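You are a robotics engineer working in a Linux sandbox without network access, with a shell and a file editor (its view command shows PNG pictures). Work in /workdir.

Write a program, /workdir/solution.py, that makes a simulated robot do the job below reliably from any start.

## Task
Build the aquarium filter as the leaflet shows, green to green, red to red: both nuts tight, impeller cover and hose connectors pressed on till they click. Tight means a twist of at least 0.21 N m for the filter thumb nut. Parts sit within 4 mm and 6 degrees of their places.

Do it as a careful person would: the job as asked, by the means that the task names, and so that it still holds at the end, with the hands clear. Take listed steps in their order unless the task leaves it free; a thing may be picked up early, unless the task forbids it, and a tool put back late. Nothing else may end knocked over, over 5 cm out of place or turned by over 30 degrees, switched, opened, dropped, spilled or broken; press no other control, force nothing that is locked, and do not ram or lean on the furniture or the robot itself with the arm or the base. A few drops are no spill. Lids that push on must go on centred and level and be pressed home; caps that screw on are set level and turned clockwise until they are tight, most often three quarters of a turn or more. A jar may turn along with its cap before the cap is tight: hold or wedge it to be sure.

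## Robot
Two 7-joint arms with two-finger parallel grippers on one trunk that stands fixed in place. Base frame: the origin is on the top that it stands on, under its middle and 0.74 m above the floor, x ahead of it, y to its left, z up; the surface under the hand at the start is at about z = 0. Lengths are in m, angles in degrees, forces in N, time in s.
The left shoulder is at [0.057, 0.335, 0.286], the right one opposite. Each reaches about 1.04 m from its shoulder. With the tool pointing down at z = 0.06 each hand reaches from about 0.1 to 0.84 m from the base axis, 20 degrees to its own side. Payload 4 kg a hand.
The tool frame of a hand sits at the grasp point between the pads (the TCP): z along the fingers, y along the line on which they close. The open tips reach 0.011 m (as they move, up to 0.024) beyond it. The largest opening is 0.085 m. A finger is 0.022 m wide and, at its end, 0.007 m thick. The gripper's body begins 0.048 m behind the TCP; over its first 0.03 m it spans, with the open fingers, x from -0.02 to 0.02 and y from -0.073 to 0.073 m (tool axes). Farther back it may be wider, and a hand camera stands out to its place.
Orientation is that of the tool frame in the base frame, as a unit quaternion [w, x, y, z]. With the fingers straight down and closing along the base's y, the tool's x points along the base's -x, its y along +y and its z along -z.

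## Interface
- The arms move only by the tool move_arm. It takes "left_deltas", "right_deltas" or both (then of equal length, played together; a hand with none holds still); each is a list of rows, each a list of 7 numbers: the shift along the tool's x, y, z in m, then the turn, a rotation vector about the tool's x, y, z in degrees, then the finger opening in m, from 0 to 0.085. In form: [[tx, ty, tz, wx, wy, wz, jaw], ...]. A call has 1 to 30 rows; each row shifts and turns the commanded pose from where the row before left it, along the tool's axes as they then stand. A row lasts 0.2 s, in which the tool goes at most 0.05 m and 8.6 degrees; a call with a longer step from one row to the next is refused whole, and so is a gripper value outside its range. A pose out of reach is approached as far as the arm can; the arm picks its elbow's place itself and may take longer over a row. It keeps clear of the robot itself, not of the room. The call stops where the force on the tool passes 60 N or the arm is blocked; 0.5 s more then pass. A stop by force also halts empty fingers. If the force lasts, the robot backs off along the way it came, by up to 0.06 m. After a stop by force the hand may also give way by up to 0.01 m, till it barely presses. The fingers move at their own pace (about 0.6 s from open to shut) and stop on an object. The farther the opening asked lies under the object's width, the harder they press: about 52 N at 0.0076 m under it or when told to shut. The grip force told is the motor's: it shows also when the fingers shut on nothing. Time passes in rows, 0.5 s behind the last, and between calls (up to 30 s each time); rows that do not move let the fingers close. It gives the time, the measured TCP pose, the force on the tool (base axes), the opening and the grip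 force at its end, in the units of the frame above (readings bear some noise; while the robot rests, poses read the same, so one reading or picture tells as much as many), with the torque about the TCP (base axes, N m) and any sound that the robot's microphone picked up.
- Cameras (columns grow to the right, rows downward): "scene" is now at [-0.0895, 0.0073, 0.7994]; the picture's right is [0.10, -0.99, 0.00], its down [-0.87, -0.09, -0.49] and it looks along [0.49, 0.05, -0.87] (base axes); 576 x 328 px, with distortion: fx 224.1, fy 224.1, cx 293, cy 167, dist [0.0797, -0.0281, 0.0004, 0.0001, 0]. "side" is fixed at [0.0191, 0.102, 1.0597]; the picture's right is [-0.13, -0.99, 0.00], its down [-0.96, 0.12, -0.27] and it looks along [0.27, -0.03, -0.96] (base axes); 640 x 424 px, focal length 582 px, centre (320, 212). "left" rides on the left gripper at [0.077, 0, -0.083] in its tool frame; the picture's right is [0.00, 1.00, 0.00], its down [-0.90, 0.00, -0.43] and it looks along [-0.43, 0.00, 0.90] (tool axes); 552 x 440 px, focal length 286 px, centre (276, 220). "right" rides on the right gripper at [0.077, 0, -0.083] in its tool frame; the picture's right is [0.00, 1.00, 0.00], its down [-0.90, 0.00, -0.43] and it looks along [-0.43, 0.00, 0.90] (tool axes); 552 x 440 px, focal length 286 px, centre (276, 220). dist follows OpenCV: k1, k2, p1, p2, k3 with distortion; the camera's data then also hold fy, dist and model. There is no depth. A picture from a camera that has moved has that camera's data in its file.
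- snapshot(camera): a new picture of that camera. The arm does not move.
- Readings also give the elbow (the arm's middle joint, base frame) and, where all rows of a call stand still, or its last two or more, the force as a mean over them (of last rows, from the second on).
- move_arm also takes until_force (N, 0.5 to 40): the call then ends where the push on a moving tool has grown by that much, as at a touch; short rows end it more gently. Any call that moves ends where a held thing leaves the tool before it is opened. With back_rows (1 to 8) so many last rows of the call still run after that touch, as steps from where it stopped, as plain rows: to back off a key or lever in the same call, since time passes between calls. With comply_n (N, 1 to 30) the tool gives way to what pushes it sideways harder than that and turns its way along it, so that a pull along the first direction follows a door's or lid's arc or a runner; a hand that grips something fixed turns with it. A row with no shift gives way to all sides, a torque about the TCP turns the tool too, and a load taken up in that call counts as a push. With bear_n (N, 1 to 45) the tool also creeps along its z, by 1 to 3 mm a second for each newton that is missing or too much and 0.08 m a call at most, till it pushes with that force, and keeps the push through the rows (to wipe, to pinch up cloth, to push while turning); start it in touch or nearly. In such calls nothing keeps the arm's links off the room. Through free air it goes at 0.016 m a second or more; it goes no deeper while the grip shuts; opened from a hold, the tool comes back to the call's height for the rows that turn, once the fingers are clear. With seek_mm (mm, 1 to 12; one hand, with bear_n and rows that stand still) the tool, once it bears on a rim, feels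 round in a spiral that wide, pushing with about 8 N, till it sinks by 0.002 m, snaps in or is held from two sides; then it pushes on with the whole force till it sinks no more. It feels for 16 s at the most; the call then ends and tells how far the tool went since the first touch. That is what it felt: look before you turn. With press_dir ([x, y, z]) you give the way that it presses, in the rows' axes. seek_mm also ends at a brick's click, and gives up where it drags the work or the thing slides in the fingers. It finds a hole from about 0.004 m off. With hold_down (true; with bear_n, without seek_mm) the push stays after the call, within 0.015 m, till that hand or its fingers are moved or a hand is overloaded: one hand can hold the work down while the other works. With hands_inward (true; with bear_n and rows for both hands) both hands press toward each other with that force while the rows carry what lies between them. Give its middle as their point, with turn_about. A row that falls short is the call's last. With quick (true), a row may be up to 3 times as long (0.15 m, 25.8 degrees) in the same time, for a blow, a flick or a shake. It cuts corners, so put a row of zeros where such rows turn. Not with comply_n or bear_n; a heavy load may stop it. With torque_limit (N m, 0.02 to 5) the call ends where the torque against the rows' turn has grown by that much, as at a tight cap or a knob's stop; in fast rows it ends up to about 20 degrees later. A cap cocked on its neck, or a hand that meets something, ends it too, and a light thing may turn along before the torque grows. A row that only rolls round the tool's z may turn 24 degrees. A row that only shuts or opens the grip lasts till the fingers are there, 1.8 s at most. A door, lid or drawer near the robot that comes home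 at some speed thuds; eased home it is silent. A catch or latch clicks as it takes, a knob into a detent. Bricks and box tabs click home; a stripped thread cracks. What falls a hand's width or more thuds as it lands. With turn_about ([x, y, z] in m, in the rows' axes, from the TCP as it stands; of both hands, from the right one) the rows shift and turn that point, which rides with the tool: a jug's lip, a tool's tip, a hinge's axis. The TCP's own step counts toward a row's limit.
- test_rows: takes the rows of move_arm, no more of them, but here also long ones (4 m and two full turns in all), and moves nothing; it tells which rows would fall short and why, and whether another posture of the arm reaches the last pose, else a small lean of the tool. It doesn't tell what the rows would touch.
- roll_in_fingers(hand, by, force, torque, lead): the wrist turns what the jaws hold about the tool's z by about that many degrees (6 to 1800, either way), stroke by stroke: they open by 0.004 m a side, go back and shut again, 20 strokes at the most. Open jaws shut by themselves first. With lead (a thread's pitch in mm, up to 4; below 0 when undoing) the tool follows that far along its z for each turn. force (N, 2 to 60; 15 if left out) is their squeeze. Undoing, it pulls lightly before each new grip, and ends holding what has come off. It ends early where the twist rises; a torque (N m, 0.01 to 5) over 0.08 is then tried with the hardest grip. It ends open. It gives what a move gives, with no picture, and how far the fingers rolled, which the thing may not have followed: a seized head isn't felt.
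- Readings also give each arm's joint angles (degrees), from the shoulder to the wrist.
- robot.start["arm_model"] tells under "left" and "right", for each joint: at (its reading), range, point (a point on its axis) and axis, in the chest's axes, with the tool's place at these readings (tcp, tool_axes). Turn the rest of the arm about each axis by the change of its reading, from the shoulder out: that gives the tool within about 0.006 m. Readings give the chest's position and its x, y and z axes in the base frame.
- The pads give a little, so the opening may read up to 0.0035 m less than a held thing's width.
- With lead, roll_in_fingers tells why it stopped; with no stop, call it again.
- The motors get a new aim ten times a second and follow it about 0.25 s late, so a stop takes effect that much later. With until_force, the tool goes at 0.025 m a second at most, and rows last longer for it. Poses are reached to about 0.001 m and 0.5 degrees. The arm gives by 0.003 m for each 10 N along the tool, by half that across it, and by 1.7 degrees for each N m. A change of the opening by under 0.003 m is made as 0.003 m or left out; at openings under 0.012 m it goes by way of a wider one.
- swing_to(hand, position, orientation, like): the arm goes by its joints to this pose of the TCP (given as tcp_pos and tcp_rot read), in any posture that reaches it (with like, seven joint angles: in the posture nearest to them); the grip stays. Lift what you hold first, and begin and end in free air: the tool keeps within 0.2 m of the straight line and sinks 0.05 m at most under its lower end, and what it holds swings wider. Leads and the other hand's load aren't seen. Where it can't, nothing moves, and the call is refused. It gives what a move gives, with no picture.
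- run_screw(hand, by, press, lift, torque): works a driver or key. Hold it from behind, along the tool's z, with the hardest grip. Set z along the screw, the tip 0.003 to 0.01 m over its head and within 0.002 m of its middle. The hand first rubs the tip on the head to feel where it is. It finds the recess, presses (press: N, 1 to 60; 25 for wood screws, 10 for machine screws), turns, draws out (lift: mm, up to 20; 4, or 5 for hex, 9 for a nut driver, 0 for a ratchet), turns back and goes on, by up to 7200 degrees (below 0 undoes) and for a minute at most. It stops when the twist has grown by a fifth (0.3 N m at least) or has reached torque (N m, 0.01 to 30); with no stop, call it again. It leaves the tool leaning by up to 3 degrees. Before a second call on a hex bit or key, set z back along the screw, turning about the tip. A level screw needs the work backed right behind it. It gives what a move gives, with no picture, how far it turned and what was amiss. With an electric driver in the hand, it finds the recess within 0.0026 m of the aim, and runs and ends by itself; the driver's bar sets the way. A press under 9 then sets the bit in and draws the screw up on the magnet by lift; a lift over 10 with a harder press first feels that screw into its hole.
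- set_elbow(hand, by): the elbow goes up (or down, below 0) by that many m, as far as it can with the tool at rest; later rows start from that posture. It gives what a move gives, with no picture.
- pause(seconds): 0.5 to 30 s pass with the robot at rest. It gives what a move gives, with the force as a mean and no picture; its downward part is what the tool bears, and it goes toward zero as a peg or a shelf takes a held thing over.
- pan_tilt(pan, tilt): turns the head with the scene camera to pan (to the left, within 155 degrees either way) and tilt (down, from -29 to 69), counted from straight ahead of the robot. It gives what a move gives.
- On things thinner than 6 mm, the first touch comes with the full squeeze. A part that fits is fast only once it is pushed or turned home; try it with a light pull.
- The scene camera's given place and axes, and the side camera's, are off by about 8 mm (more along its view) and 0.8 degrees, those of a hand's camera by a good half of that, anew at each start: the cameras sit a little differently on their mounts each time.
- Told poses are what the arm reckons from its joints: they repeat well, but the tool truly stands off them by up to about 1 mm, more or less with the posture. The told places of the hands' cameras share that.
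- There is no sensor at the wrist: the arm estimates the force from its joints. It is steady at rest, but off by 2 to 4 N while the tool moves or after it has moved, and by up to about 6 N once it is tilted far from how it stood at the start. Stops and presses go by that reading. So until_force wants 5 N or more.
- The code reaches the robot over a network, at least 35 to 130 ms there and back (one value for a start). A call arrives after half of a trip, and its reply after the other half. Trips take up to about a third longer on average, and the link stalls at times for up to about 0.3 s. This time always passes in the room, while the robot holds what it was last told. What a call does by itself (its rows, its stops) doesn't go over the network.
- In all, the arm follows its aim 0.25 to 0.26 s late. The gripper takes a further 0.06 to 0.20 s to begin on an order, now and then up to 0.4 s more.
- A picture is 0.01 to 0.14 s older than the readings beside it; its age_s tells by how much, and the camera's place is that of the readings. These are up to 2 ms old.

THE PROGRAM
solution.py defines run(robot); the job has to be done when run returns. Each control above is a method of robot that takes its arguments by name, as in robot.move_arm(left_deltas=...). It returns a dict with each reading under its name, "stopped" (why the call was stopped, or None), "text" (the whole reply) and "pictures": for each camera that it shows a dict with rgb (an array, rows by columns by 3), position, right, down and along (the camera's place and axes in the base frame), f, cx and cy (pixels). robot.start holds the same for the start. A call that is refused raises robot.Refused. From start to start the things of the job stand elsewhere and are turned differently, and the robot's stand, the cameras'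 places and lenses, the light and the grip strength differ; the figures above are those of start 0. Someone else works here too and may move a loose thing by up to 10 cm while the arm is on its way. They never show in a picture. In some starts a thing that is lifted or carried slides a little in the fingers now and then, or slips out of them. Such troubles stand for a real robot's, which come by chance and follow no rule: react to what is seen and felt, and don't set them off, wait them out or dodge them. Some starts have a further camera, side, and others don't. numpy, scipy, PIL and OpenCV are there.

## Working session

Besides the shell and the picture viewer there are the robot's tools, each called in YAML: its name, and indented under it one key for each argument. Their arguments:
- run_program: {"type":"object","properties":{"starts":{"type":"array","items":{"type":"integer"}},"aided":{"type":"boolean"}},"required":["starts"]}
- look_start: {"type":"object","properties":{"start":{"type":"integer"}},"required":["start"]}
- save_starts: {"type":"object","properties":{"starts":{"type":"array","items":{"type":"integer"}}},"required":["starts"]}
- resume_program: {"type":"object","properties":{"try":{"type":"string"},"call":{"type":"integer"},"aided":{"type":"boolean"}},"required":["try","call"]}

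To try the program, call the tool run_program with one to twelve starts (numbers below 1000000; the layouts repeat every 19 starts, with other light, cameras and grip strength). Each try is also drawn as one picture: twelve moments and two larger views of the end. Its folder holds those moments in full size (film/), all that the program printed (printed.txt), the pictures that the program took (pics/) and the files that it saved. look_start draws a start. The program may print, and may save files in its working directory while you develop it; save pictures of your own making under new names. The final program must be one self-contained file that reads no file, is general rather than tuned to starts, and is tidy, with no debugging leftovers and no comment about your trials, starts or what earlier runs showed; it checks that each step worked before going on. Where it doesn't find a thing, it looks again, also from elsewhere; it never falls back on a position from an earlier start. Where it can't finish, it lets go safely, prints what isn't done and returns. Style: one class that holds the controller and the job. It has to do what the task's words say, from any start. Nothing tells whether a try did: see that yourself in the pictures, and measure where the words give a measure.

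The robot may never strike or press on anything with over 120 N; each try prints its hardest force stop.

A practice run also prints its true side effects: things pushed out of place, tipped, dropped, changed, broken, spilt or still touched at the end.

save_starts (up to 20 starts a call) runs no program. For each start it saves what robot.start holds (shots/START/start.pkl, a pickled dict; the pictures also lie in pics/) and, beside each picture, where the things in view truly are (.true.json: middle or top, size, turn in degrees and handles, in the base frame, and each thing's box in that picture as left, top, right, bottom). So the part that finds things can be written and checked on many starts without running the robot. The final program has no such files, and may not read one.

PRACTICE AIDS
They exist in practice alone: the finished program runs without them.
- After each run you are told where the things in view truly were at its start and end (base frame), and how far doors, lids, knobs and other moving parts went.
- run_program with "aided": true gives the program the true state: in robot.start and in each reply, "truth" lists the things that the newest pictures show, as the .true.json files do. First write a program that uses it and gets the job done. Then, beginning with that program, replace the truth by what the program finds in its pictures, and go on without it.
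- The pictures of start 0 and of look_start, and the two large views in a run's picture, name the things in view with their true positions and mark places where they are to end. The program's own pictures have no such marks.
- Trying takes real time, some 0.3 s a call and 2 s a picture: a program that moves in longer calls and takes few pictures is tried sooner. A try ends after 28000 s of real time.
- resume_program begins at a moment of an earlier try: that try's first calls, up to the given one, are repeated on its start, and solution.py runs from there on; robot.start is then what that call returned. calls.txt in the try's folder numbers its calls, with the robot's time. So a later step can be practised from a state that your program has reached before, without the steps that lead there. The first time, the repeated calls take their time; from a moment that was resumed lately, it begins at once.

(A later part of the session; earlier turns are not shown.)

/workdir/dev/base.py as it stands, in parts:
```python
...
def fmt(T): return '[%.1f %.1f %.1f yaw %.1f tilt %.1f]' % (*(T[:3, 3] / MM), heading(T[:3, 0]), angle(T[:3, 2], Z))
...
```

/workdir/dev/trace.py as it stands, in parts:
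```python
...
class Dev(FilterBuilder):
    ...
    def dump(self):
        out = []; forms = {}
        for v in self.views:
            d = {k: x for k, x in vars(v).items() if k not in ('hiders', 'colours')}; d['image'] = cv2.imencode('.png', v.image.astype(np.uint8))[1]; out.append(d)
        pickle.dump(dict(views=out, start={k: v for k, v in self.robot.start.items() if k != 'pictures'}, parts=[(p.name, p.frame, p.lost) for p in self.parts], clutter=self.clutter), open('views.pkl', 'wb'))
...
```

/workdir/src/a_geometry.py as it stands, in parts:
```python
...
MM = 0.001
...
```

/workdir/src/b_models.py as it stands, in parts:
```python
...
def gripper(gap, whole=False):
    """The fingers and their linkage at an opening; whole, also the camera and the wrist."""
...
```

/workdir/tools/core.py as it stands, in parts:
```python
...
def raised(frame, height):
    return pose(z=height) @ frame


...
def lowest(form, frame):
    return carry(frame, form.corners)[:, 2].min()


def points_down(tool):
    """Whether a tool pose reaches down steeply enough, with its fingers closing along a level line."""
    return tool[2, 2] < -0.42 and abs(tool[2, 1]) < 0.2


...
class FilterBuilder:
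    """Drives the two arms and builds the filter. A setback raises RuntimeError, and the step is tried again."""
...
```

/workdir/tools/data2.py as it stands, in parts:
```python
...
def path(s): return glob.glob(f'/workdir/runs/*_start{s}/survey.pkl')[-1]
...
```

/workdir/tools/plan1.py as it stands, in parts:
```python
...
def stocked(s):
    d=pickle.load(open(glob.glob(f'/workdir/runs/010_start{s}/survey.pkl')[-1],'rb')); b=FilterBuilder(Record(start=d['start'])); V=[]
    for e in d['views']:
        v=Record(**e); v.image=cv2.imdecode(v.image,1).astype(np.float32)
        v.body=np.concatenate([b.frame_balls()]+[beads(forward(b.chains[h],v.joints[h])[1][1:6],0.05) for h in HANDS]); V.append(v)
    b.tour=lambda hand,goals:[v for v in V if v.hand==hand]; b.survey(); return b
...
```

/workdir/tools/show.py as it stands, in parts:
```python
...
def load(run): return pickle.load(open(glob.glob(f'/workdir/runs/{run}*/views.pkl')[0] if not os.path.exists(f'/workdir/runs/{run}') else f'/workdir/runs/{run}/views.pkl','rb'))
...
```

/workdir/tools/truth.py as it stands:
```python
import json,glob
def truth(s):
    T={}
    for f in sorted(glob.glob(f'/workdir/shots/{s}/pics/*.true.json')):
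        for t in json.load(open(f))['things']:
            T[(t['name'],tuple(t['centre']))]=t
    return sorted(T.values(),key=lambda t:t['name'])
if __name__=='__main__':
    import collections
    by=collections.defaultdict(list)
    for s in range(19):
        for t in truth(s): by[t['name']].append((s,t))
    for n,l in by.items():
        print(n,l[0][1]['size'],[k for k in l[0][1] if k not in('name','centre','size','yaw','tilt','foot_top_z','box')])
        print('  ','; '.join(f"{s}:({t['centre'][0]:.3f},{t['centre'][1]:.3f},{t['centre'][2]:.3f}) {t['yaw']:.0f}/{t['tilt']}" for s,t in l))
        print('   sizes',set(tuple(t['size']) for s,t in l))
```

```bash
cd /workdir; cat src/i_job.py src/z_run.py dev/base.py dev/trace.py tools/plan1.py tools/data2.py tools/show.py tools/lg.sh
```

```text
    # ------------------------------------------------------------ choosing grips and places

    def picks(self, part, frame, grips_to_try):
        """For each hand and grip, the easiest way to take a part that lies at this pose."""
        ways = []
        for hand, grip in itertools.product(HANDS, grips_to_try):
            frames = [frame @ twin for twin in part.sort.twins]
            tools = [twin @ grip.frame for twin in frames]
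            tools = [raised(tool, max(0, MM - lowest(gripper(grip.width), tool))) for tool in tools]
            cost, k = self.easiest(hand, tools, min(OPEN, grip.width + 0.018), part)
            if k is not None:
                ways.append(Record(cost=cost + grip.lean / 15 * grip.fits + 0.5 * (hand != self.hand), part=part, hand=hand,
                                   grip=grip, twin=part.sort.twins[k], hold=inverse(tools[k]) @ frames[k], score=0, sure=True))
        return sorted(ways, key=lambda way: way.cost)

    def placing(self, way, frames):
        """Cost and number of the pose at which a held part is easiest to let go."""
        tools = [frame @ inverse(way.hold) for frame in frames]
        return self.easiest(way.hand, tools, min(OPEN, way.grip.width + 0.007), way.part)

    def seating(self, way, seat):
        """Cost of putting a part in with this hold, and its seat turned the easiest way."""
        seats = [seat @ twin for twin in way.part.sort.upright]
        cost, k = self.placing(way, [self.filter.frame @ raised(turned, 0.002) for turned in seats])
        return (cost, seats[k]) if way.grip.fits and k is not None else (np.inf, None)

    def direct_way(self, part, frame, seat):
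        """The easiest way to take a part so that it can go straight into the filter, if there is one."""
        ways = self.picks(part, frame, [grip for grip in part.sort.grips if grip.fits])
        costs = [way.cost + self.seating(way, seat)[0] for way in ways]
        return ways[np.argmin(costs)] if np.isfinite(costs).any() else None

    def free_spots(self, part):
        """Places on the table with room for the part, the roomiest and nearest first."""
        balls = np.r_[self.things(part), self.frame_balls()]
        room = (cdist(self.spots, balls[:, :2]) - balls[:, 3]).min(1) - part.sort.size
        worth = np.minimum(room, 0.08) - 0.1 * np.linalg.norm(self.spots - part.frame[:2, 3], axis=1)
        return [self.spots[k] for k in np.argsort(-worth)[:50] if room[k] > 0.01]

    def stopover(self, ways, seat):
        """One of the ways, and a pose on the table that brings the part nearer to going in."""
        part = ways[0].part
        spots = self.free_spots(part)
        for rest in part.sort.rests:
            for spot in spots:
                for way in ways:
                    lies = [rest @ twin for twin in part.sort.twins if points_down(rest @ twin @ inverse(way.hold))]
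                    frames = [pose(*spot) @ turn(Z, yaw) @ lie for lie in lies[:1] for yaw in ALL_ROUND]
                    cost, k = self.placing(way, [raised(frame, 0.003) for frame in frames])
                    if cost < 5:
                        if rest[2, 2] < 0.9 or seat is None or self.direct_way(part, frames[k], seat):
                            return way, frames[k]
                        break
        raise RuntimeError(f'there is no place to set the {part.name} down')

    # ------------------------------------------------------------ taking and leaving

    def pick(self, way):
        part, grip = way.part, way.grip
        part.frame = part.frame @ way.twin

        def goal(height):
            return raised(part.frame @ inverse(way.hold), height)

        self.jaw[way.hand] = min(OPEN, grip.width + 0.018)
        self.travel(way.hand, goal(0))
        tip = 0 if abs(part.frame[2, 2]) > 0.9 and part.frame[2, 3] < 0.003 else 1.5
        for height, shift in ((0.07, 0.003), (0.025, 0.0012)):
            self.move(goal(height))
            self.track(part, self.look(), shift, tip)
        self.move(goal(0.022))
        met = self.feel(goal(0), 0.004, 8)
        part.lost = met and gap_between(self.tool(), goal(0))[0] > 0.003
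        self.expect(not part.lost, f'the fingers met something over the {part.name}')
        self.set_jaw(grip.width - grip.squeeze)
        self.load = way
        self.expect(self.grasps(), f'the fingers missed the {part.name}')
        self.move(raised(self.aim, 0.03), 0.01)
        self.check_load(self.look())

    def let_go(self):
        """Opens the fingers just clear of the part and draws them up off it."""
        load, self.load = self.load, None
        load.part.frame = self.tool() @ load.hold
        self.set_jaw(max(self.felt('finger_gap'), load.grip.width) + 0.007)
        self.move(raised(self.aim, 0.03), 0.01)
        self.jaw[self.hand] = OPEN
        self.move(raised(self.aim, 0.03))

    def set_down(self, frame):
        part = self.load.part
        self.travel(self.load.hand, frame @ inverse(self.load.hold))
        self.move(raised(frame, 0.03) @ inverse(self.load.hold))
        self.check_load(self.look())
        self.move(raised(frame, 0.005) @ inverse(self.load.hold), 0.01)
        self.feel(raised(self.aim, -0.009), MM, 6)
        self.let_go()
        part.frame = frame

    def unload(self):
        """Lowers whatever the hand holds, however it holds it, onto a free place of the table."""
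        part = self.load.part
        self.travel(self.load.hand, self.aims[self.load.hand])
        for spot in self.free_spots(part):
            goals = [pose(*spot, 0.03) @ turn(Z, yaw) @ DOWN for yaw in ALL_ROUND]
            k = self.easiest(self.hand, goals, OPEN, part)[1]
            if k is not None:
                self.travel(self.hand, goals[k])
                self.move(at_height(goals[k], 0.15))
                self.glide(at_height(goals[k], 0.022), 0.003, until_force=6)
                self.let_go()
                part.lost = True
                return
        raise RuntimeError(f'there is no place to set the {part.name} down')

    # ------------------------------------------------------------ putting in

    def over(self, seat, height):
        """Tool pose that holds the part at a height over its seat."""
        return self.filter.frame @ raised(seat, height) @ inverse(self.load.hold)

    def height_over(self, seat):
        return (inverse(self.filter.frame @ seat) @ self.tool() @ self.load.hold)[2, 3]

    def line_up(self, seat):
        """Brings the part close over its seat, going by pictures that show both."""
        entry = self.load.part.sort.entry
        self.travel(self.load.hand, self.over(seat, 0))
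        for height in (0.035, 0.009, 0.009, 0.009, 0.009):
            self.move(self.over(seat, entry + height))
            view = self.look()
            self.check_load(view)
            self.track(self.filter, view, 0.002 if height > 0.01 else 0.001, 0.1)
            shift, turned = gap_between(self.aim, self.over(seat, entry + height))
            if height < 0.01 and shift < 0.0015 and turned < 1.2:
                return self.move(self.over(seat, entry + 0.005))
        raise RuntimeError(f'the {self.load.part.name} does not keep still')

    def lower(self, seat, height, pace, force):
        """Lowers the part to a height over its seat, or till it meets something; tells whether it did."""
        return self.feel(raised(self.aim, height - self.height_over(seat)), pace, force)

    def enter(self, seat):
        """Gets the part past the mouth of its seat, feeling for the way in if it catches on the rim."""
        entry = self.load.part.sort.entry
        self.lower(seat, entry - 0.007, MM, 6)
        if self.height_over(seat) > entry - 0.004:
            self.bear(8, seek_mm=2.5)
            self.ease()
        self.expect(self.height_over(seat) < entry - 0.004, f'the {self.load.part.name} catches on the rim')

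    def slide_in(self, seat):
        """Lowers a loose part to its seat; one that sticks near the end drops the rest when it is let go."""
        if not self.lower(seat, 0.005, 0.003, 9):
            self.lower(seat, 0.002 if self.load.part.name == 'impeller' else -0.002, 0.0008, 6)
        self.expect(self.height_over(seat) < 0.3 * self.load.part.sort.entry, f'the {self.load.part.name} sticks')

    def press_home(self, seat):
        self.lower(seat, 0, MM, 6)
        for force in (14, 28, 45):
            if not self.clicked:
                self.bear(force)
        if not self.clicked:
            self.glide(raised(self.aim, -0.003), 0.0005)
        self.ease()
        self.expect(self.clicked, f'the {self.load.part.name} does not click')

    def screw_tight(self, seat):
        self.set_jaw(self.load.grip.width + 0.008)
        centred = self.filter.frame @ raised(seat, self.height_over(seat)) @ self.load.grip.frame
        self.move(centred)
        self.load.hold = inverse(self.load.grip.frame)
        for _ in range(5):
            stopped = self.call('roll_in_fingers', hand=self.hand, by=1800, force=15, torque=TIGHT, lead=PITCH)
            self.aims[self.hand], self.jaw[self.hand] = self.tool(), self.felt('finger_gap')
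            if stopped:
                break

    def confirm(self, part, seat):
        """Looks whether the part sits in its place; if so it counts as part of the filter from now on."""
        view = self.look()
        part.frame = self.filter.frame @ seat
        self.track(self.filter, view, 0.002, 0.1)
        starts = [self.filter.frame @ raised(seat, height) for height in np.arange(0, part.sort.entry + 0.008, 0.008)]
        for count in (1, len(starts)):
            found = best_of(match(part.sort, start, self.sight(view, part), play(part.sort, start, 0.0015, 0.003, 1))
                            for start in starts[:count])
            if found and found.score > 0.55:
                break
        part.lost = found is None
        self.expect(found, f'the {part.name} is not in its place')
        part.frame = found.frame
        sits = inverse(self.filter.frame) @ found.frame
        off = sits[:3, 3] - seat[:3, 3]
        self.expect(np.abs(off).max() < 0.003 and angle(sits[:3, 2], Z) < 5, f'the {part.name} is not home')
        self.parts.remove(part)
        measured = pose(*sits[:2, 3], seat[2, 3]) @ turn(Z, heading(sits[:3, 0]))
        self.filter.sort = with_part(self.filter.sort, part.sort, measured)

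    # ------------------------------------------------------------ the job

    def fetch(self, part, seat):
        """Gets the part into a hand so that it can go in, by way of the table if need be; gives its turned seat."""
        for _ in range(5):
            self.find(self.filter)
            if self.load:
                turned = self.seating(self.load, seat)[1]
                if turned is not None:
                    return turned
                self.set_down(self.stopover([self.load], seat)[1])
            self.find(part)
            way = self.direct_way(part, part.frame, seat)
            if way:
                self.pick(way)
                continue
            ways = self.picks(part, part.frame, part.sort.grips)
            self.expect(ways, f'no hand can take the {part.name}')
            way, frame = self.stopover(ways[:6], seat)
            self.pick(way)
            self.set_down(frame)
        raise RuntimeError(f'the {part.name} cannot be taken so that it goes in')

    def install(self, part, seat):
        seat = self.fetch(part, seat)
        self.line_up(seat)
        self.clicked = False
        self.enter(seat)
        finish = {'nut': self.screw_tight, 'cover': self.press_home, 'red connector': self.press_home,
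                  'green connector': self.press_home}.get(part.name, self.slide_in)
        finish(seat)
        self.let_go()
        self.confirm(part, seat)

    def recover(self):
        """After a setback, rises clear and sorts out what is still in the hand."""
        self.call('pause', seconds=1.0)
        self.aims[self.hand] = self.tool()
        if self.load and self.load.hand == self.hand and not self.grasps():
            self.load.part.frame, self.load.part.lost = self.tool() @ self.load.hold, True
            self.load = None
        if self.aim[2, 3] < 0.2 and self.glide(raised(self.aim, 0.05), 0.004, until_force=15) and self.load:
            self.let_go()
        if not self.load:
            self.set_jaw(OPEN)
        elif not self.load.sure:
            self.unload()

    def persist(self, name, seat):
        """Tries a step of the leaflet till it has worked."""
        setback = None
        for _ in range(TRIES):
            try:
                if setback:
                    self.recover()
                spare = [part for part in self.parts if part.name == name]
                part = self.load.part if self.load else min(spare, key=lambda part: part.lost)
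                return self.install(part, seat)
            except (RuntimeError, self.robot.Refused) as trouble:
                setback = trouble
                self.note(trouble)
        raise RuntimeError(setback)

    def note(self, trouble):
        pass

    def build(self):
        todo = list(LEAFLET)
        try:
            for self.hand in HANDS:
                self.move(at_height(self.aim, SURVEY_HEIGHT))
            self.survey()
            while todo:
                name, x, z = todo[0]
                self.persist(name, pose(x * MM, 0, z * MM))
                todo.pop(0)
        except (RuntimeError, self.robot.Refused) as trouble:
            print(f'Stopped: {trouble}. Not fitted: {", ".join(name for name, _, _ in todo)}.')
        self.finish()

    def finish(self):
        """Sets down what is still held and takes the hand away."""
        try:
            if self.load:
                self.recover()
            if self.load:
                self.unload()
            self.move(raised(self.aim, 0.08))
        except (RuntimeError, self.robot.Refused) as trouble:
            print(f'The hand could not be cleared: {trouble}.')


def run(robot):
    FilterBuilder(robot).build()
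import pickle, time, traceback, os
np.set_printoptions(suppress=True, linewidth=200, precision=2)
LOGF = open('log.txt', 'w', buffering=1)
def log(*a): print(*a, file=LOGF)
def fmt(T): return '[%.1f %.1f %.1f yaw %.1f tilt %.1f]' % (*(T[:3, 3] / MM), heading(T[:3, 0]), angle(T[:3, 2], Z))
def fmtw(T):
    t = twist_of(T); return '(%.2f %.2f %.2f | %.2f %.2f %.2f)' % (*(t[:3] / MM), *np.degrees(t[3:]))
TRUE = {'filter case': 'case', 'drip stand': 'stand', 'filter impeller': 'impeller', 'impeller cover': 'cover', 'filter grid': 'grid',
        'carbon cartridge': 'carbon cartridge', 'blue filter foam': 'blue foam', 'black filter foam': 'black foam', 'filter lid': 'lid',
        'filter thumb nut': 'nut', 'red hose connector': 'red connector', 'green hose connector': 'green connector'}
def true_frame(t):
    return pose(*t['centre']) @ turn(Z, t['yaw']) @ turn(Y, t['tilt'] if 'grid' not in t['name'] else 0) @ pose(z=-t['size'][2] / 2)
class Spy:
    def __init__(s, robot):
        s.robot, s.start, s.Refused, s.n, s.truth, s.hand = robot, robot.start, robot.Refused, 0, {}, 'right'
    def watch(s, o):
        T = o.get('truth') or []
        for t in T:
            old = s.seen.setdefault(t['name'], []); c = np.array(t['centre'])
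            if any(np.linalg.norm(c - q) < 0.004 for q in old): continue
            held = s.dev and s.dev.load and TRUE.get(t['name']) == s.dev.load.part.name
            if len(old) >= (2 if t['name'] in ('filter grid', 'filter thumb nut') else 1) and not held: log('   TRUTH #%d' % s.n, t['name'], 'now', t['centre'], t['yaw'], t['tilt'], 'was', old[-1].tolist())
            if not held: old.append(c)
    dev = None; seen = {}
    def __getattr__(s, name):
        def f(**k):
            s.n += 1
            h = s.hand = k.get('hand') or ('left' if 'left_deltas' in k else 'right' if 'right_deltas' in k else s.hand)
            a = {x: y for x, y in k.items() if 'deltas' not in x and x not in ('orientation', 'like', 'hand')}
            if 'position' in a: a['position'] = np.round(a['position'], 3).tolist()
            if name == 'move_arm':
                r = np.array(k[h + '_deltas']); a['rows'] = len(r); a['sum'] = np.round(r.sum(0)[:6] * [1e3, 1e3, 1e3, 1, 1, 1], 1).tolist(); a['jaw'] = round(float(r[-1, 6]) * 1e3, 1)
            try: o = getattr(s.robot, name)(**k)
            except s.robot.Refused as e:
                log('   #%d' % s.n, name, h, a, 'REFUSED', e); raise
            s.watch(o)
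            if name == 'snapshot': s.truth = o.get('truth'); log('   #%d snap' % s.n, k['camera'])
            elif h + '_tcp_pos' in o:
                extra = [l for l in o['text'].split('\n') if l.strip() and not l.startswith(('left_', 'right_', 'time', 'chest', 'head pan')) and 'joints allow' not in l and not l.startswith('truth')]
                log('   #%d t%.0f' % (s.n, o['time']), name, h[0], a, '->', (np.array(o[h + '_tcp_pos']) * 1e3).round(1).tolist(), 'F', o[h + '_wrist_force'], 'M', o[h + '_torque'],
                    'gap %.1f %.0fN' % (o[h + '_finger_gap'] * 1e3, o[h + '_finger_force']), 'STOP' if o['stopped'] else '', ' | '.join(extra).replace('; the commanded pose now lies on the row\'s line, as far along as the tool got', '')[:500],
                    {x: y for x, y in o.items() if not x.startswith(('left', 'right', 'time', 'chest', 'head', 'text', 'stopped', 'pictures', 'truth'))} or '')
            return o
        return f
_match = match
def match(sort, frame, views, freedom, reach=12):
    f = _match(sort, frame, views, freedom, reach); f.start = frame; MATCHES.append(f); return f
MATCHES = []
def tell(f): return 'score %.2f fill %.2f n %d %s' % (f.score, f.fill, f.count, fmtw(inverse(f.start) @ f.frame))
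class Dev(FilterBuilder):
    views = []; setbacks = []
    def snap(self):
        v = super().snap(); v.n = self.robot.n; v.truth = self.robot.truth; v.notes = []; self.views.append(v); return v
    def calibrate(self, views):
        c = super().calibrate(views); log('calib %.2f' % c.score, fmtw(inverse(MOUNT) @ c.true), c.balance); return c
    def take_stock(self, views):
        t = time.process_time(); before = {id(p): p.lost for p in self.parts}; super().take_stock(views)
        log('stock %.0fs' % (time.process_time() - t), *['%s %s;' % (p.name, 'LOST' if p.lost else fmt(p.frame)) for p in self.parts if p.lost or before[id(p)]])
        for v in views: v.notes += [(p.sort.form, p.frame) for p in self.standing()]
    def track(self, part, view, *a):
        try: super().track(part, view, *a)
        finally: log('track', part.name, tell(MATCHES[-1]), fmt(MATCHES[-1].frame)); view.notes.append((part.sort.form, MATCHES[-1].frame))
    def check_load(self, view):
        hold = self.load.hold; MATCHES.clear()
        try: super().check_load(view)
        finally:
            if MATCHES:
                f = max(MATCHES, key=lambda f: f.worth); view.notes.append((self.load.part.sort.form, f.frame))
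                log('load', self.load.part.name, 'score %.2f fill %.2f n %d tries %d' % (f.score, f.fill, f.count, len(MATCHES)), 'change', fmtw(self.load.hold @ inverse(hold)))
    def confirm(self, part, seat):
        try: super().confirm(part, seat)
        finally:
            log('confirm', part.name, tell(MATCHES[-1]), 'off', fmtw(inverse(self.filter.frame @ seat) @ part.frame)); self.views[-1].notes.append((part.sort.form, part.frame))
    def height_over(self, seat):
        if getattr(self, 'hn', 0) != self.robot.n: log('   at', fmtw(inverse(self.filter.frame @ seat) @ self.tool() @ self.load.hold))
        self.hn = self.robot.n; return super().height_over(seat)
    def pick(self, way):
        log('pick', way.part.name, way.hand, 'lean', way.grip.lean, 'fits', way.grip.fits, 'cost %.1f' % way.cost, 'cpu %.0f' % time.process_time()); super().pick(way)
    def set_down(self, frame): log('set down', fmt(frame)); super().set_down(frame)
    def persist(self, name, seat): log('=====', name, '#%d' % self.robot.n); self.step = name; super().persist(name, seat)
    def note(self, trouble): log('SETBACK #%d' % self.robot.n, trouble); self.setbacks.append('%s #%d: %s' % (self.step, self.robot.n, str(trouble)[:50]))
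    def dump(self):
        out = []; forms = {}
        for v in self.views:
            d = {k: x for k, x in vars(v).items() if k not in ('hiders', 'colours')}; d['image'] = cv2.imencode('.png', v.image.astype(np.uint8))[1]; out.append(d)
        pickle.dump(dict(views=out, start={k: v for k, v in self.robot.start.items() if k != 'pictures'}, parts=[(p.name, p.frame, p.lost) for p in self.parts], clutter=self.clutter), open('views.pkl', 'wb'))
def run(robot):
    d = Dev(Spy(robot)); d.robot.dev = d
    try: d.build()
    except Exception: log(traceback.format_exc()); print(traceback.format_exc()[-500:])
    log('END', d.setbacks); print(len(d.setbacks), 'setbacks'); d.dump()
# offline: survey from a recorded dataset, then plan every step
from lib import *
_src=open('/workdir/dev/base.py').read(); exec(_src[_src.index('def fmt('):_src.index('class Spy')])
import time
def stocked(s):
    d=pickle.load(open(glob.glob(f'/workdir/runs/010_start{s}/survey.pkl')[-1],'rb')); b=FilterBuilder(Record(start=d['start'])); V=[]
    for e in d['views']:
        v=Record(**e); v.image=cv2.imdecode(v.image,1).astype(np.float32)
        v.body=np.concatenate([b.frame_balls()]+[beads(forward(b.chains[h],v.joints[h])[1][1:6],0.05) for h in HANDS]); V.append(v)
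    b.tour=lambda hand,goals:[v for v in V if v.hand==hand]; b.survey(); return b
def plan(b,s):
    out=[]
    for name,x,z in LEAFLET:
        t=time.process_time(); part=[p for p in b.parts if p.name==name][0]; seat=pose(x*MM,0,z*MM); txt=name[:5]
        if part.lost: out.append(txt+' LOST'); continue
        for _ in range(3):
            way=b.direct_way(part,part.frame,seat)
            if way: txt+=' %s%d %.1f+%.1f'%(way.hand[0],way.grip.lean,way.cost,b.seating(way,seat)[0]); b.hand=way.hand; break
            ways=b.picks(part,part.frame,part.sort.grips)
            if not ways: txt+=' ***NOPICK'; break
            try: way,f=b.stopover(ways[:6],seat)
            except RuntimeError: txt+=' ***NOSPOT'; break
            txt+=' (%s%d %.1f t%.0f)'%(way.hand[0],way.grip.lean,way.cost,angle(f[:3,2],Z)); part.frame=f
        b.parts.remove(part); b.filter.sort=with_part(b.filter.sort,part.sort,seat); dt=time.process_time()-t
        out.append(txt+(' %.0fs'%dt if dt>3 else ''))
    print(s,'|'.join(out),flush=True)
if __name__=='__main__':
    for s in map(int,sys.argv[1:]): plan(stocked(s),s)
from lib import *
from truth import truth
_src=open('/workdir/dev/base.py').read(); exec(_src[_src.index('def fmt('):_src.index('class Spy')])
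np.set_printoptions(suppress=True,linewidth=200,precision=2)
def path(s): return glob.glob(f'/workdir/runs/*_start{s}/survey.pkl')[-1]
def load(s):
    d=pickle.load(open(path(s),'rb')); V=[]
    for e in d['views']:
        v=Record(**e); v.image=cv2.imdecode(v.image,1).astype(np.float32); V.append(v)
    b=FilterBuilder(Record(start=d['start'])); 
    for h in HANDS:
        vs=[v for v in V if v.hand==h]; b.calibrate(h,vs)
    T={(t['name'],tuple(np.round(t['centre'],2))):t for v in V for t in v.truth}
    return b,V,list(T.values())
PAL={0:(255,0,255),1:(120,170,200),2:(30,30,30),4:(255,255,255),8:(0,0,255),16:(0,120,255),32:(0,255,255),64:(0,200,0),128:(160,160,0),256:(255,60,0)}
def paint(c):
    im=np.zeros(c.shape+(3,),np.uint8)
    for k,col in PAL.items(): im[c==2*k]=col
    return im
from lib import *
def load(run): return pickle.load(open(glob.glob(f'/workdir/runs/{run}*/views.pkl')[0] if not os.path.exists(f'/workdir/runs/{run}') else f'/workdir/runs/{run}/views.pkl','rb'))
def views(run):
    V=[]
    for d in load(run)['views']:
        v=Record(**d); v.image=cv2.imdecode(v.image,1).astype(np.float32); v.hiders=[(gripper(v.gap),v.tool)]; V.append(v)
    return V
def overlay(v,scale=1.7,crop=None,notes=None):
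    items=v.notes if notes is None else notes
    im=np.clip(v.image[...,::-1],0,255)/255.; im=(255*im**(1/1.3)).astype(np.uint8)
    x0,y0,x1,y1=crop or (0,0,552,440)
    im=cv2.warpAffine(im,np.array([[scale,0,-x0*scale],[0,scale,-y0*scale]],float),(int((x1-x0)*scale),int((y1-y0)*scale)),flags=cv2.INTER_CUBIC)
    for k,(form,frame) in enumerate(items):
        p=probe(form,frame,Record(**{**vars(v),'hiders':v.hiders+[o for j,o in enumerate(items) if j!=k and o[0] is not form]}),2)
        if p is None: continue
        for q,w in zip(p.pixels,(p.weight*(np.abs(p.offset)<0.8)).max(1)): cv2.circle(im,tuple(np.rint((q-[x0,y0])*scale*16).astype(int)),14,(0,255,0) if w>0.4 else (255,0,255),-1,cv2.LINE_AA,4)
    return im
if __name__=='__main__':
    ims=[];labels=[]; run=sys.argv[1]; V=views(run); sc=float(sys.argv[3]); crop=eval(os.environ.get('CROP','None'))
    for a in sys.argv[4:]:
        if 'start' in a: run=a; V=views(run); continue
        n=int(a); v=min(V,key=lambda v:abs(v.n-abs(n))); ims.append(overlay(v,sc,crop,[] if n<0 else None)); labels.append(f'{run[4:]} #{v.n}')
    montage(ims,int(sys.argv[2]),'/workdir/view/a.png',1,labels)
#!/bin/bash
# lg.sh run from to [width]
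awk -v a=$2 -v b=$3 '{ if (match($0,/^   #[0-9]+/)) n=substr($0,5,RLENGTH-4)+0; if (n>=a && n<=b) print }' /workdir/runs/$1/log.txt | grep -v " snap [lr]\| pause \|track" | sed "s/'rows': //; s/'sum': //; s/'jaw': //; s/move_arm //; s/'position': //; s/ M \[[^]]*\]//; s/, 0.0, 0.0, 0.0\]/]/; s/stopped in row/row/; s/the force on the tool changed by as much as was asked/force/; s/   */ /g" | cut -c1-${4:-200}
```

```bash
cd /workdir; cat tools/lib.py tools/build.py; python3 tools/truth.py | head -80
```

```text
import glob,os,sys,pickle,json
sys.path.insert(0,'/workdir/tools')
from montage import montage
SRC=''.join(open(f).read() for f in sorted(glob.glob('/workdir/src/[a-y]_*.py')))
open('/workdir/tools/core.py','w').write(SRC)
from core import *
import core
def draw(view,items,scale=2,crop=None,gain=1.3,hiders=True):
    im=np.clip(view.image[...,::-1],0,255)/255.; im=(255*im**(1/gain)).astype(np.uint8)
    pts=[]
    for form,frame in items:
        p=probe(form,frame,view,view.hiders if hiders else [],2)
        if p is not None: pts.append((p.pixels,(p.weight*(np.abs(p.offset)<0.8)).max(1)))
    x0,y0,x1,y1=0,0,im.shape[1],im.shape[0]
    if crop and pts:
        a=np.concatenate([p for p,_ in pts]); c=(a.min(0)+a.max(0))/2; h=max(a.max(0)-a.min(0))/2+12
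        x0,y0=c-h; scale=crop/(2*h); size=(crop,crop)
    else: size=(int(x1*scale),int(y1*scale))
    im=cv2.warpAffine(im,np.array([[scale,0,-x0*scale],[0,scale,-y0*scale]]),size,flags=cv2.INTER_CUBIC)
    for p,w in pts:
        for q,k in zip(p,w): cv2.circle(im,tuple(np.rint((q-[x0,y0])*scale*16).astype(int)),16,(0,255,0) if k>0.4 else (255,0,255),-1,cv2.LINE_AA,4)
    return im
import glob,sys
src=''.join(open(f).read() for f in sorted(glob.glob('/workdir/src/[a-y]_*.py')))
if len(sys.argv)>1:
    for f in sys.argv[1:]: src+='\n\n'+open(f).read()
else: src+=open('/workdir/src/z_run.py').read()
open('/workdir/solution.py','w').write(src); compile(src,'solution.py','exec'); print(len(src.splitlines()),'lines')
aquarium filter leaflet [0.42, 0.193, 0.265] []
   0:(0.623,0.019,0.133) -91/0; 1:(0.633,0.017,0.133) -87/0; 2:(0.575,-0.400,0.133) -91/0; 3:(0.641,0.057,0.133) -91/0; 4:(0.639,-0.115,0.133) -91/0; 5:(0.533,-0.060,0.133) -88/0; 6:(0.625,-0.022,0.133) -86/0; 7:(0.631,-0.032,0.133) -91/0; 8:(0.579,-0.073,0.133) -91/0; 9:(0.627,-0.113,0.133) -85/0; 10:(0.587,-0.072,0.133) -91/0; 11:(0.576,-0.054,0.133) -87/0; 12:(0.635,0.043,0.133) -92/0; 13:(0.625,-0.241,0.133) -95/0; 14:(0.631,-0.040,0.133) -90/0; 15:(0.585,0.057,0.133) -89/0; 16:(0.635,-0.097,0.133) -89/0; 17:(0.629,0.009,0.133) -92/0; 18:(0.636,-0.027,0.133) -90/0
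   sizes {(0.42, 0.193, 0.265)}
black filter foam [0.039, 0.079, 0.09] []
   0:(0.450,0.264,0.045) -62/0; 1:(0.405,0.393,0.045) 120/0; 2:(0.329,-0.080,0.045) -89/0; 3:(0.380,0.303,0.045) -95/0; 4:(0.408,0.116,0.045) -159/0; 5:(0.397,0.202,0.045) 110/0; 6:(0.464,0.392,0.045) 71/0; 7:(0.411,0.242,0.045) 74/0; 8:(0.115,0.051,0.045) -23/0; 9:(0.535,0.236,0.045) -95/0; 10:(0.408,0.207,0.045) -96/0; 11:(0.463,0.295,0.045) 113/0; 12:(0.473,0.322,0.045) 118/0; 13:(0.406,-0.006,0.045) -121/0; 14:(0.483,0.093,0.045) 89/0; 15:(0.415,0.231,0.045) -35/0; 16:(0.431,0.210,0.045) -169/0; 17:(0.442,0.214,0.045) 115/0; 18:(0.473,0.241,0.045) -34/0
   sizes {(0.039, 0.079, 0.09)}
blue filter foam [0.039, 0.079, 0.09] []
   0:(0.441,0.169,0.045) -152/0; 1:(0.398,0.157,0.045) 81/0; 2:(0.505,-0.119,0.045) 104/0; 3:(0.358,0.196,0.045) -100/0; 4:(0.488,0.031,0.045) -165/0; 5:(0.298,0.340,0.045) 121/0; 6:(0.397,0.184,0.045) -12/0; 7:(0.404,0.138,0.045) -95/0; 8:(0.399,-0.050,0.045) 6/0; 9:(0.370,0.190,0.045) 131/0; 10:(0.304,0.166,0.045) -98/0; 11:(0.321,0.191,0.045) 37/0; 12:(0.444,0.012,0.045) 1/0; 13:(0.139,0.068,0.045) 48/0; 14:(0.147,0.155,0.045) 8/0; 15:(0.423,0.123,0.045) 146/0; 16:(0.086,0.156,0.045) 28/0; 17:(0.271,-0.098,0.045) -90/0; 18:(0.401,-0.037,0.045) 108/0
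   sizes {(0.039, 0.079, 0.09)}
carbon cartridge [0.031, 0.079, 0.09] []
   0:(0.456,0.374,0.045) 159/0; 1:(0.110,0.106,0.045) 49/0; 2:(0.370,-0.295,0.045) 76/0; 3:(0.477,0.144,0.045) 28/0; 4:(0.396,0.006,0.045) 74/0; 5:(0.321,0.033,0.045) -97/0; 6:(0.148,-0.015,0.045) 120/0; 7:(0.473,0.048,0.045) 103/0; 8:(0.412,0.194,0.045) -78/0; 9:(0.446,0.037,0.045) -48/0; 10:(0.331,0.314,0.045) 95/0; 11:(0.089,-0.107,0.045) -15/0; 12:(0.377,0.155,0.045) 94/0; 13:(0.383,-0.130,0.045) -154/0; 14:(0.397,0.019,0.045) -15/0; 15:(0.132,-0.089,0.045) -116/0; 16:(0.449,0.067,0.045) -112/0; 17:(0.191,-0.183,0.045) -103/0; 18:(0.139,-0.019,0.045) -48/0
   sizes {(0.031, 0.079, 0.09)}
drip stand [0.13, 0.096, 0.026] []
   0:(0.272,0.311,0.013) -102/0; 3:(0.227,0.285,0.013) -84/0; 4:(0.276,0.144,0.013) -55/0; 5:(0.205,0.187,0.013) -106/0; 6:(0.232,0.270,0.013) -102/0; 7:(0.179,0.207,0.013) -62/0; 12:(0.277,0.294,0.013) -115/0; 13:(0.282,-0.024,0.013) -95/0; 14:(0.362,0.209,0.013) -67/0; 15:(0.292,0.243,0.013) -109/0; 16:(0.283,0.204,0.013) -89/0; 17:(0.202,0.223,0.013) -91/0
   sizes {(0.13, 0.096, 0.026)}
filter case [0.238, 0.09, 0.12] []
   0:(0.309,0.071,0.060) -89/0; 1:(0.291,0.065,0.060) -89/0; 2:(0.059,-0.687,0.060) 64/0; 3:(0.221,0.061,0.060) -26/0; 4:(0.272,-0.103,0.060) -91/0; 5:(0.192,-0.030,0.060) -82/0; 6:(0.298,-0.017,0.060) -97/0; 7:(0.282,-0.038,0.060) -89/0; 8:(0.177,-0.155,0.060) -108/0; 9:(0.299,-0.121,0.060) -80/0; 10:(0.229,-0.088,0.060) -91/0; 11:(0.226,-0.046,0.060) -93/0; 12:(0.209,0.022,0.060) 22/0; 13:(0.286,-0.250,0.060) -90/0; 14:(0.277,-0.032,0.060) -90/0; 15:(0.249,-0.022,0.060) -96/0; 16:(0.226,-0.065,0.060) -73/0; 17:(0.242,0.049,0.060) -4/0; 18:(0.280,-0.030,0.060) -82/0
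   sizes {(0.238, 0.09, 0.12)}
filter grid [0.004, 0.08, 0.09] []
   0:(0.282,0.359,0.050) -102/2; 0:(0.273,0.315,0.050) -102/2; 1:(0.263,0.361,0.050) -81/2; 1:(0.270,0.317,0.050) -81/2; 2:(0.112,-0.142,0.050) -78/2; 2:(0.122,-0.186,0.050) -78/2; 3:(0.221,0.334,0.050) -84/2; 3:(0.226,0.289,0.050) -84/2; 4:(0.248,0.185,0.050) -55/2; 4:(0.273,0.148,0.050) -55/2; 5:(0.218,0.234,0.050) -106/2; 5:(0.206,0.191,0.050) -106/2; 6:(0.243,0.319,0.050) -102/2; 6:(0.233,0.275,0.050) -102/2; 7:(0.156,0.250,0.050) -62/2; 7:(0.177,0.211,0.050) -62/2; 8:(0.238,0.185,0.050) -86/2; 8:(0.242,0.140,0.050) -86/2; 9:(0.209,0.263,0.050) -70/2; 9:(0.225,0.221,0.050) -70/2; 10:(0.179,0.182,0.050) -109/2; 10:(0.164,0.139,0.050) -109/2; 11:(0.180,0.242,0.050) -102/2; 11:(0.171,0.197,0.050) -102/2; 12:(0.298,0.338,0.050) -115/2; 12:(0.279,0.298,0.050) -115/2; 13:(0.287,0.025,0.050) -95/2; 13:(0.283,-0.020,0.050) -95/2; 14:(0.342,0.255,0.050) -67/2; 14:(0.360,0.214,0.050) -67/2; 15:(0.308,0.290,0.050) -109/2; 15:(0.294,0.247,0.050) -109/2; 16:(0.283,0.254,0.050) -89/2; 16:(0.283,0.209,0.050) -89/2; 17:(0.202,0.273,0.050) -91/2; 17:(0.202,0.228,0.050) -91/2; 18:(0.152,0.242,0.050) -64/2; 18:(0.171,0.201,0.050) -64/2
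   sizes {(0.004, 0.08, 0.09)}
filter impeller [0.029, 0.029, 0.043] []
   0:(0.166,0.185,0.022) 176/0; 1:(0.207,-0.013,0.022) 136/0; 2:(0.227,-0.084,0.022) 83/0; 3:(0.485,0.313,0.022) 89/0; 4:(0.298,0.055,0.012) 10/76; 5:(0.021,0.163,0.022) -97/0; 6:(0.155,0.107,0.022) 110/0; 7:(0.286,0.234,0.022) -158/0; 8:(0.402,0.121,0.022) 111/0; 9:(0.254,0.103,0.022) 56/0; 10:(0.454,0.067,0.022) 98/0; 11:(0.076,-0.027,0.022) -5/0; 12:(0.497,0.188,0.022) 75/0; 13:(0.467,-0.103,0.022) -131/0; 14:(0.143,-0.049,0.022) 108/0; 15:(0.192,0.270,0.022) -84/0; 16:(0.373,-0.013,0.022) 45/0; 17:(0.361,0.139,0.022) -48/0; 18:(0.390,0.129,0.022) 165/0
   sizes {(0.029, 0.029, 0.043)}
filter lid [0.238, 0.09, 0.056] []
   0:(0.440,-0.038,0.028) 100/0; 1:(0.429,-0.031,0.028) -95/0; 2:(0.397,-0.518,0.028) -94/0; 3:(0.453,-0.074,0.028) -84/0; 4:(0.444,-0.190,0.028) -90/0; 5:(0.352,-0.132,0.028) -89/0; 6:(0.439,-0.056,0.028) 89/0; 7:(0.432,-0.126,0.028) 72/0; 8:(0.382,-0.266,0.028) -79/0; 9:(0.446,-0.154,0.028) -89/0; 10:(0.391,-0.147,0.028) -101/0; 11:(0.367,-0.109,0.028) 102/0; 12:(0.453,-0.236,0.028) -97/0; 13:(0.429,-0.356,0.028) -81/0; 14:(0.407,-0.185,0.028) -97/0; 15:(0.398,-0.064,0.028) -103/0; 16:(0.252,-0.410,0.028) -180/0; 17:(0.460,-0.192,0.028) -89/0; 18:(0.445,-0.226,0.028) 90/0
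   sizes {(0.238, 0.09, 0.056)}
filter thumb nut [0.028, 0.027, 0.017] []
   0:(0.228,-0.203,0.009) 85/0; 0:(0.262,-0.269,0.009) -164/0; 1:(0.115,-0.019,0.009) 50/0; 1:(0.387,-0.227,0.009) 167/0; 2:(0.307,-0.602,0.009) 50/0; 2:(0.247,-0.677,0.009) -49/0; 3:(0.267,-0.111,0.009) 93/0; 3:(0.318,-0.092,0.009) -2/0; 4:(0.337,-0.395,0.009) -172/0; 4:(0.220,-0.336,0.009) -156/0; 5:(0.175,-0.225,0.009) 77/0; 5:(0.286,-0.303,0.009) -136/0; 6:(0.329,0.142,0.009) 4/0; 6:(0.308,-0.199,0.009) 27/0; 7:(0.179,-0.131,0.009) -26/0; 7:(0.409,-0.323,0.009) -124/0; 8:(0.210,-0.330,0.009) -49/0; 8:(0.264,-0.363,0.009) -25/0; 9:(0.161,-0.129,0.009) 171/0; 9:(0.344,-0.298,0.009) 164/0; 10:(0.154,-0.251,0.009) -132/0; 10:(0.076,-0.194,0.009) 113/0; 11:(0.108,-0.184,0.009) 89/0; 11:(0.204,-0.251,0.009) -95/0; 12:(0.324,-0.258,0.009) -107/0; 12:(0.332,-0.367,0.009) 17/0; 13:(0.160,-0.577,0.009) 98/0; 13:(0.346,-0.661,0.009) 82/0; 14:(0.290,-0.244,0.009) -95/0; 14:(0.423,-0.352,0.009) 76/0; 15:(0.382,-0.351,0.009) 123/0; 15:(0.273,-0.251,0.009) 164/0; 16:(0.397,-0.232,0.009) -128/0; 16:(0.205,-0.272,0.009) 145/0; 17:(0.270,-0.275,0.009) 14/0; 17:(0.266,-0.352,0.009) -159/0; 18:(0.321,-0.279,0.009) -3/0; 18:(0.181,-0.205,0.009) -133/0
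   sizes {(0.028, 0.027, 0.017)}
fountain crown [0.04, 0.04, 0.02] []
   0:(0.385,0.468,0.010) -90/0; 1:(0.385,0.468,0.010) -90/0; 2:(0.335,0.018,0.010) -90/0; 3:(0.385,0.468,0.010) -90/0; 6:(0.385,0.418,0.010) -90/0; 7:(0.385,0.368,0.010) -90/0; 12:(0.385,0.468,0.010) -90/0; 13:(0.385,0.168,0.010) -90/0; 14:(0.385,0.368,0.010) -90/0; 16:(0.385,0.368,0.010) -90/0; 17:(0.385,0.368,0.010) -90/0
   sizes {(0.04, 0.04, 0.02)}
green hose connector [0.024, 0.024, 0.048] []
   0:(0.367,-0.205,0.011) -158/101; 1:(0.053,-0.151,0.011) -51/101; 2:(0.186,-0.413,0.011) 161/101; 3:(0.157,-0.223,0.011) 59/101; 4:(0.422,-0.411,0.012) -35/91; 5:(0.064,-0.232,0.011) -13/101; 6:(0.319,-0.266,0.011) -160/101; 7:(0.230,-0.268,0.011) -34/101; 8:(0.166,-0.449,0.011) -124/101; 9:(0.268,-0.325,0.011) -79/101; 10:(0.313,-0.350,0.011) 148/101; 11:(0.139,-0.398,0.011) -29/101; 12:(0.244,-0.300,0.011) 51/101; 13:(0.177,-0.321,0.011) -31/101; 14:(0.263,-0.315,0.011) -7/101; 15:(0.104,-0.228,0.011) 36/101; 16:(0.466,-0.064,0.011) -31/101; 17:(0.177,-0.043,0.011) -41/101; 18:(0.273,-0.210,0.011) -97/101
   sizes {(0.024, 0.024, 0.048)}
impeller cover [0.044, 0.044, 0.033] []
   0:(0.247,-0.112,0.017) -145/0; 1:(0.322,-0.132,0.017) 176/0; 2:(0.176,-0.503,0.017) 56/0; 3:(0.190,-0.099,0.017) 43/0; 4:(0.117,-0.234,0.017) 139/0; 5:(0.073,-0.120,0.017) 111/0; 6:(0.060,-0.078,0.017) -101/0; 7:(0.094,-0.070,0.017) 65/0; 8:(0.140,-0.344,0.017) 90/0; 9:(0.113,0.016,0.017) 139/0; 10:(0.369,0.045,0.017) 28/0; 11:(0.233,-0.347,0.017) 178/0; 12:(0.245,-0.169,0.017) 76/0; 14:(0.160,-0.277,0.017) 173/0; 15:(0.118,0.133,0.017) 0/0; 16:(0.270,-0.307,0.017) -119/0; 17:(0.167,-0.251,0.017) -15/0; 18:(0.256,-0.304,0.017) -62/0
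   sizes {(0.044, 0.044, 0.033)}
red hose connector [0.024, 0.024, 0.048] []
   0:(0.211,-0.325,0.011) -21/101; 1:(0.112,-0.081,0.011) -179/101; 2:(0.433,-0.691,0.011) -32/101; 3:(0.355,-0.318,0.011) -43/101; 4:(0.275,-0.464,0.011) -24/101; 5:(0.223,-0.317,0.011) 170/101; 6:(0.367,-0.332,0.011) 140/101; 7:(0.159,-0.298,0.011) -64/101; 8:(0.292,-0.422,0.011) -4/101; 9:(0.270,-0.425,0.011) 97/101; 10:(0.264,-0.294,0.011) -2/101; 11:(0.022,-0.208,0.011) -93/101; 12:(0.147,-0.127,0.011) -153/101; 13:(0.150,-0.252,0.011) 120/101; 14:(0.193,0.027,0.011) 76/101; 15:(0.444,-0.236,0.011) 54/101; 16:(0.463,-0.267,0.011) -131/101; 17:(0.304,-0.198,0.011) 175/101; 18:(0.232,-0.417,0.011) -99/101
   sizes {(0.024, 0.024, 0.048)}
small fountain tier [0.076, 0.076, 0.033] []
   1:(0.405,0.560,0.017) -90/0; 2:(0.355,0.110,0.017) -90/0
   sizes {(0.076, 0.076, 0.033)}
mailer leaflet [0.42, 0.193, 0.265] []
   4:(0.861,-0.170,0.133) 90/0; 5:(0.761,-0.070,0.133) 90/0; 10:(0.811,-0.120,0.133) 90/0; 15:(0.811,-0.020,0.133) 90/0
   sizes {(0.42, 0.193, 0.265)}
```

View /workdir/start0/pics/000_side.png

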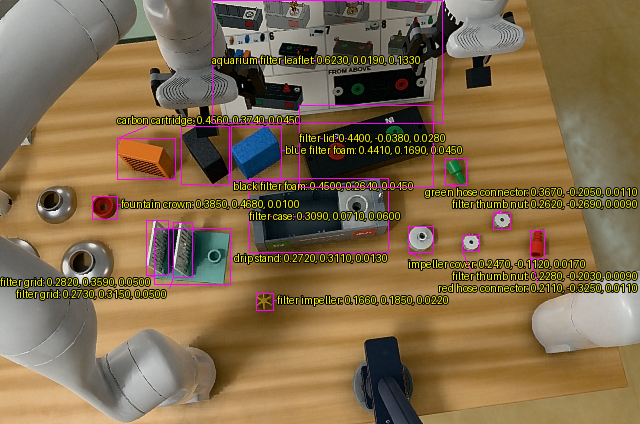

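```bash
cd /workdir/tools; export OMP_NUM_THREADS=1; cat >> plan1.py <<'E'
E
python3 - <<'E'
import re
s=open('plan1.py').read()
s=s.replace("def plan(b,s):","""def cached(s,fresh=False):
    f=f'/tmp/stock{s}.pkl'
    if fresh or not os.path.exists(f):
        b=stocked(s); pickle.dump((b.robot.start,[(p.frame,p.lost) for p in b.parts],b.clutter,b.spots),open(f,'wb'))
    st,P,c,sp=pickle.load(open(f,'rb')); b=FilterBuilder(Record(start=st)); b.clutter,b.spots=c,sp
    for p,(f,l) in zip(b.parts,P): p.frame,p.lost=f,l
    return b
def plan(b,s):""").replace("plan(stocked(s),s)","plan(cached(s,'FRESH' in os.environ),s)")
open('plan1.py','w').write(s)
E
(python3 plan1.py 19 20 21 22 23 > /tmp/a.txt 2>&1 &  python3 plan1.py 24 25 26 27 28 > /tmp/b.txt 2>&1; wait); cat /tmp/a.txt /tmp/b.txt
python3 - <<'E'
from plan1 import *
b=cached(19)
p=[p for p in b.parts if p.name=='red connector'][0]
print(fmt(p.frame))
for grip in p.sort.grips:
    frames=[p.frame@t for t in p.sort.twins]
    tools=[f@grip.frame for f in frames]
    ok=[k for k,t in enumerate(tools) if points_down(t)]
    for k in ok:
        t=tools[k]; t2=raised(t,max(0,MM-lowest(gripper(grip.width),t)))
        print(grip.lean,grip.fits,k,fmt(t),'%.1f'%(lowest(gripper(grip.width),t)/MM),'%.1f'%(lowest(gripper(grip.width+.018,True),t2)/MM))
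E
```

```text
19 impel r0 1.3+6.8|cover l0 1.7+2.2|grid r15 4.1+2.3|grid r15 2.2+2.3|carbo l0 1.6+2.1|blue  l0 2.4+2.5|black l0 1.2+3.1|lid l0 1.4+1.2|nut l0 2.1+2.2|nut l0 1.2+3.1|red c (r60 2.1 t0) l0 2.7+1.3|green ***NOPICK
20 impel r0 2.2+6.8|cover l0 1.7+2.2|grid r15 2.8+2.3|grid r30 3.3+2.5|carbo r0 1.3+2.1|blue  r0 1.8+2.1|black l15 2.6+2.3|lid l0 1.2+1.3|nut l0 2.5+2.2|nut r0 2.2+2.3|red c ***NOPICK|green ***NOPICK
21 impel r0 2.5+8.0|cover (r35 1.3 t0) r0 3.5+3.3|grid r15 5.0+2.3|grid r15 4.6+2.3|carbo r15 2.5+2.2|blue  (l45 2.3 t0) r15 2.3+2.2|black r0 1.2+2.2|lid r0 2.0+1.4|nut r0 1.2+3.9|nut r0 1.3+2.3|red c ***NOPICK|green ***NOPICK
22 impel l0 1.9+6.7|cover l0 1.2+2.1|grid ***NOPICK|grid r15 2.8+2.4|carbo l0 1.9+2.6|blue  r0 1.7+2.3|black r15 3.1+2.3|lid l0 1.9+1.9|nut l0 1.4+2.2|nut r0 2.3+2.2|red c ***NOPICK|green (r60 1.7 t0) l0 2.0+2.4
23 impel ***NOPICK|cover (l20 2.0 t0) l0 2.0+2.2|grid r0 1.8+3.1|grid r0 1.3+2.4|carbo l0 1.8+2.1|blue  ***NOPICK|black l0 1.2+2.1|lid l15 2.3+1.4|nut r0 3.4+3.9|nut (r35 1.6 t0) r0 3.7+2.2|red c (r60 6.5 t0) r0 3.6+2.3|green ***NOPICK
24 impel r0 1.6+8.4|cover l0 1.9+2.2|grid ***NOPICK|grid r0 1.7+2.3|carbo l0 1.7+2.1|blue  l0 3.5+2.2|black l0 1.2+3.1|lid l0 1.4+1.4|nut l0 4.1+2.3|nut (l20 1.9 t0) l0 1.3+3.5|red c ***NOPICK|green ***NOPICK
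25 impel r0 1.3+7.2|cover (l20 3.8 t0) l0 2.0+2.2 3s|grid r15 29.2+2.8|grid r15 2.2+2.3|carbo l15 3.6+2.2|blue  l0 1.1+2.2|black l0 1.2+2.2|lid l0 1.5+1.3|nut l0 1.2+2.2|nut r0 4.1+2.2|red c (l60 2.2 t0) l0 2.0+1.3|green ***NOPICK
26 impel r0 1.3+7.6|cover l0 2.2+2.2|grid r0 2.0+2.2|grid r15 2.5+2.2|carbo (r45 3.2 t0) l15 4.6+2.1|blue  l0 1.2+2.1|black l0 1.3+2.1|lid l0 1.3+1.5|nut r0 2.0+3.2|nut l0 2.0+2.3|red c ***NOPICK|green (r60 2.1 t0) l0 2.7+1.3
27 impel l0 1.7+8.1|cover (r45 10.2 t0) l0 1.7+3.1 3s|grid l0 3.6+2.3|grid l15 2.8+2.3|carbo l0 1.2+2.2|blue  l0 1.4+2.2|black l45 13.1+3.8|lid r0 2.3+3.6|nut (r35 1.5 t90) (r55 1.1 t90) (r55 1.1 t90) 42s|nut (r35 1.8 t0) r0 3.4+2.7|red c LOST|green (r40 2.3 t0) r0 3.3+2.4
28 impel r0 1.2+8.1|cover (r20 1.7 t0) r0 1.2+3.4|grid r0 10.6+3.0|grid r0 1.3+2.5|carbo l0 1.7+2.1|blue  l0 1.6+2.1|black l0 1.2+2.1|lid l0 1.8+1.4|nut r0 3.5+3.3|nut l0 1.8+2.2|red c (l60 1.4 t101) (l60 2.3 t0) l0 1.5+1.3|green (r40 2.7 t0) r0 3.9+1.3
[189.0 -316.3 15.8 yaw 159.0 tilt 101.0]
60 False 0 [212.6 -325.4 25.1 yaw 159.0 tilt 139.0] -0.3 2.3
40 False 6 [215.6 -326.5 20.8 yaw -21.0 tilt 119.0] -0.5 -30.5
50 False 0 [214.5 -326.1 23.1 yaw 159.0 tilt 129.0] -0.7 2.1
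50 False 6 [214.5 -326.1 23.1 yaw -21.0 tilt 129.0] -0.7 -9.1
40 False 0 [215.6 -326.5 20.8 yaw 159.0 tilt 119.0] -0.5 1.8
60 False 6 [212.6 -325.4 25.1 yaw -21.0 tilt 139.0] -0.3 2.3
```

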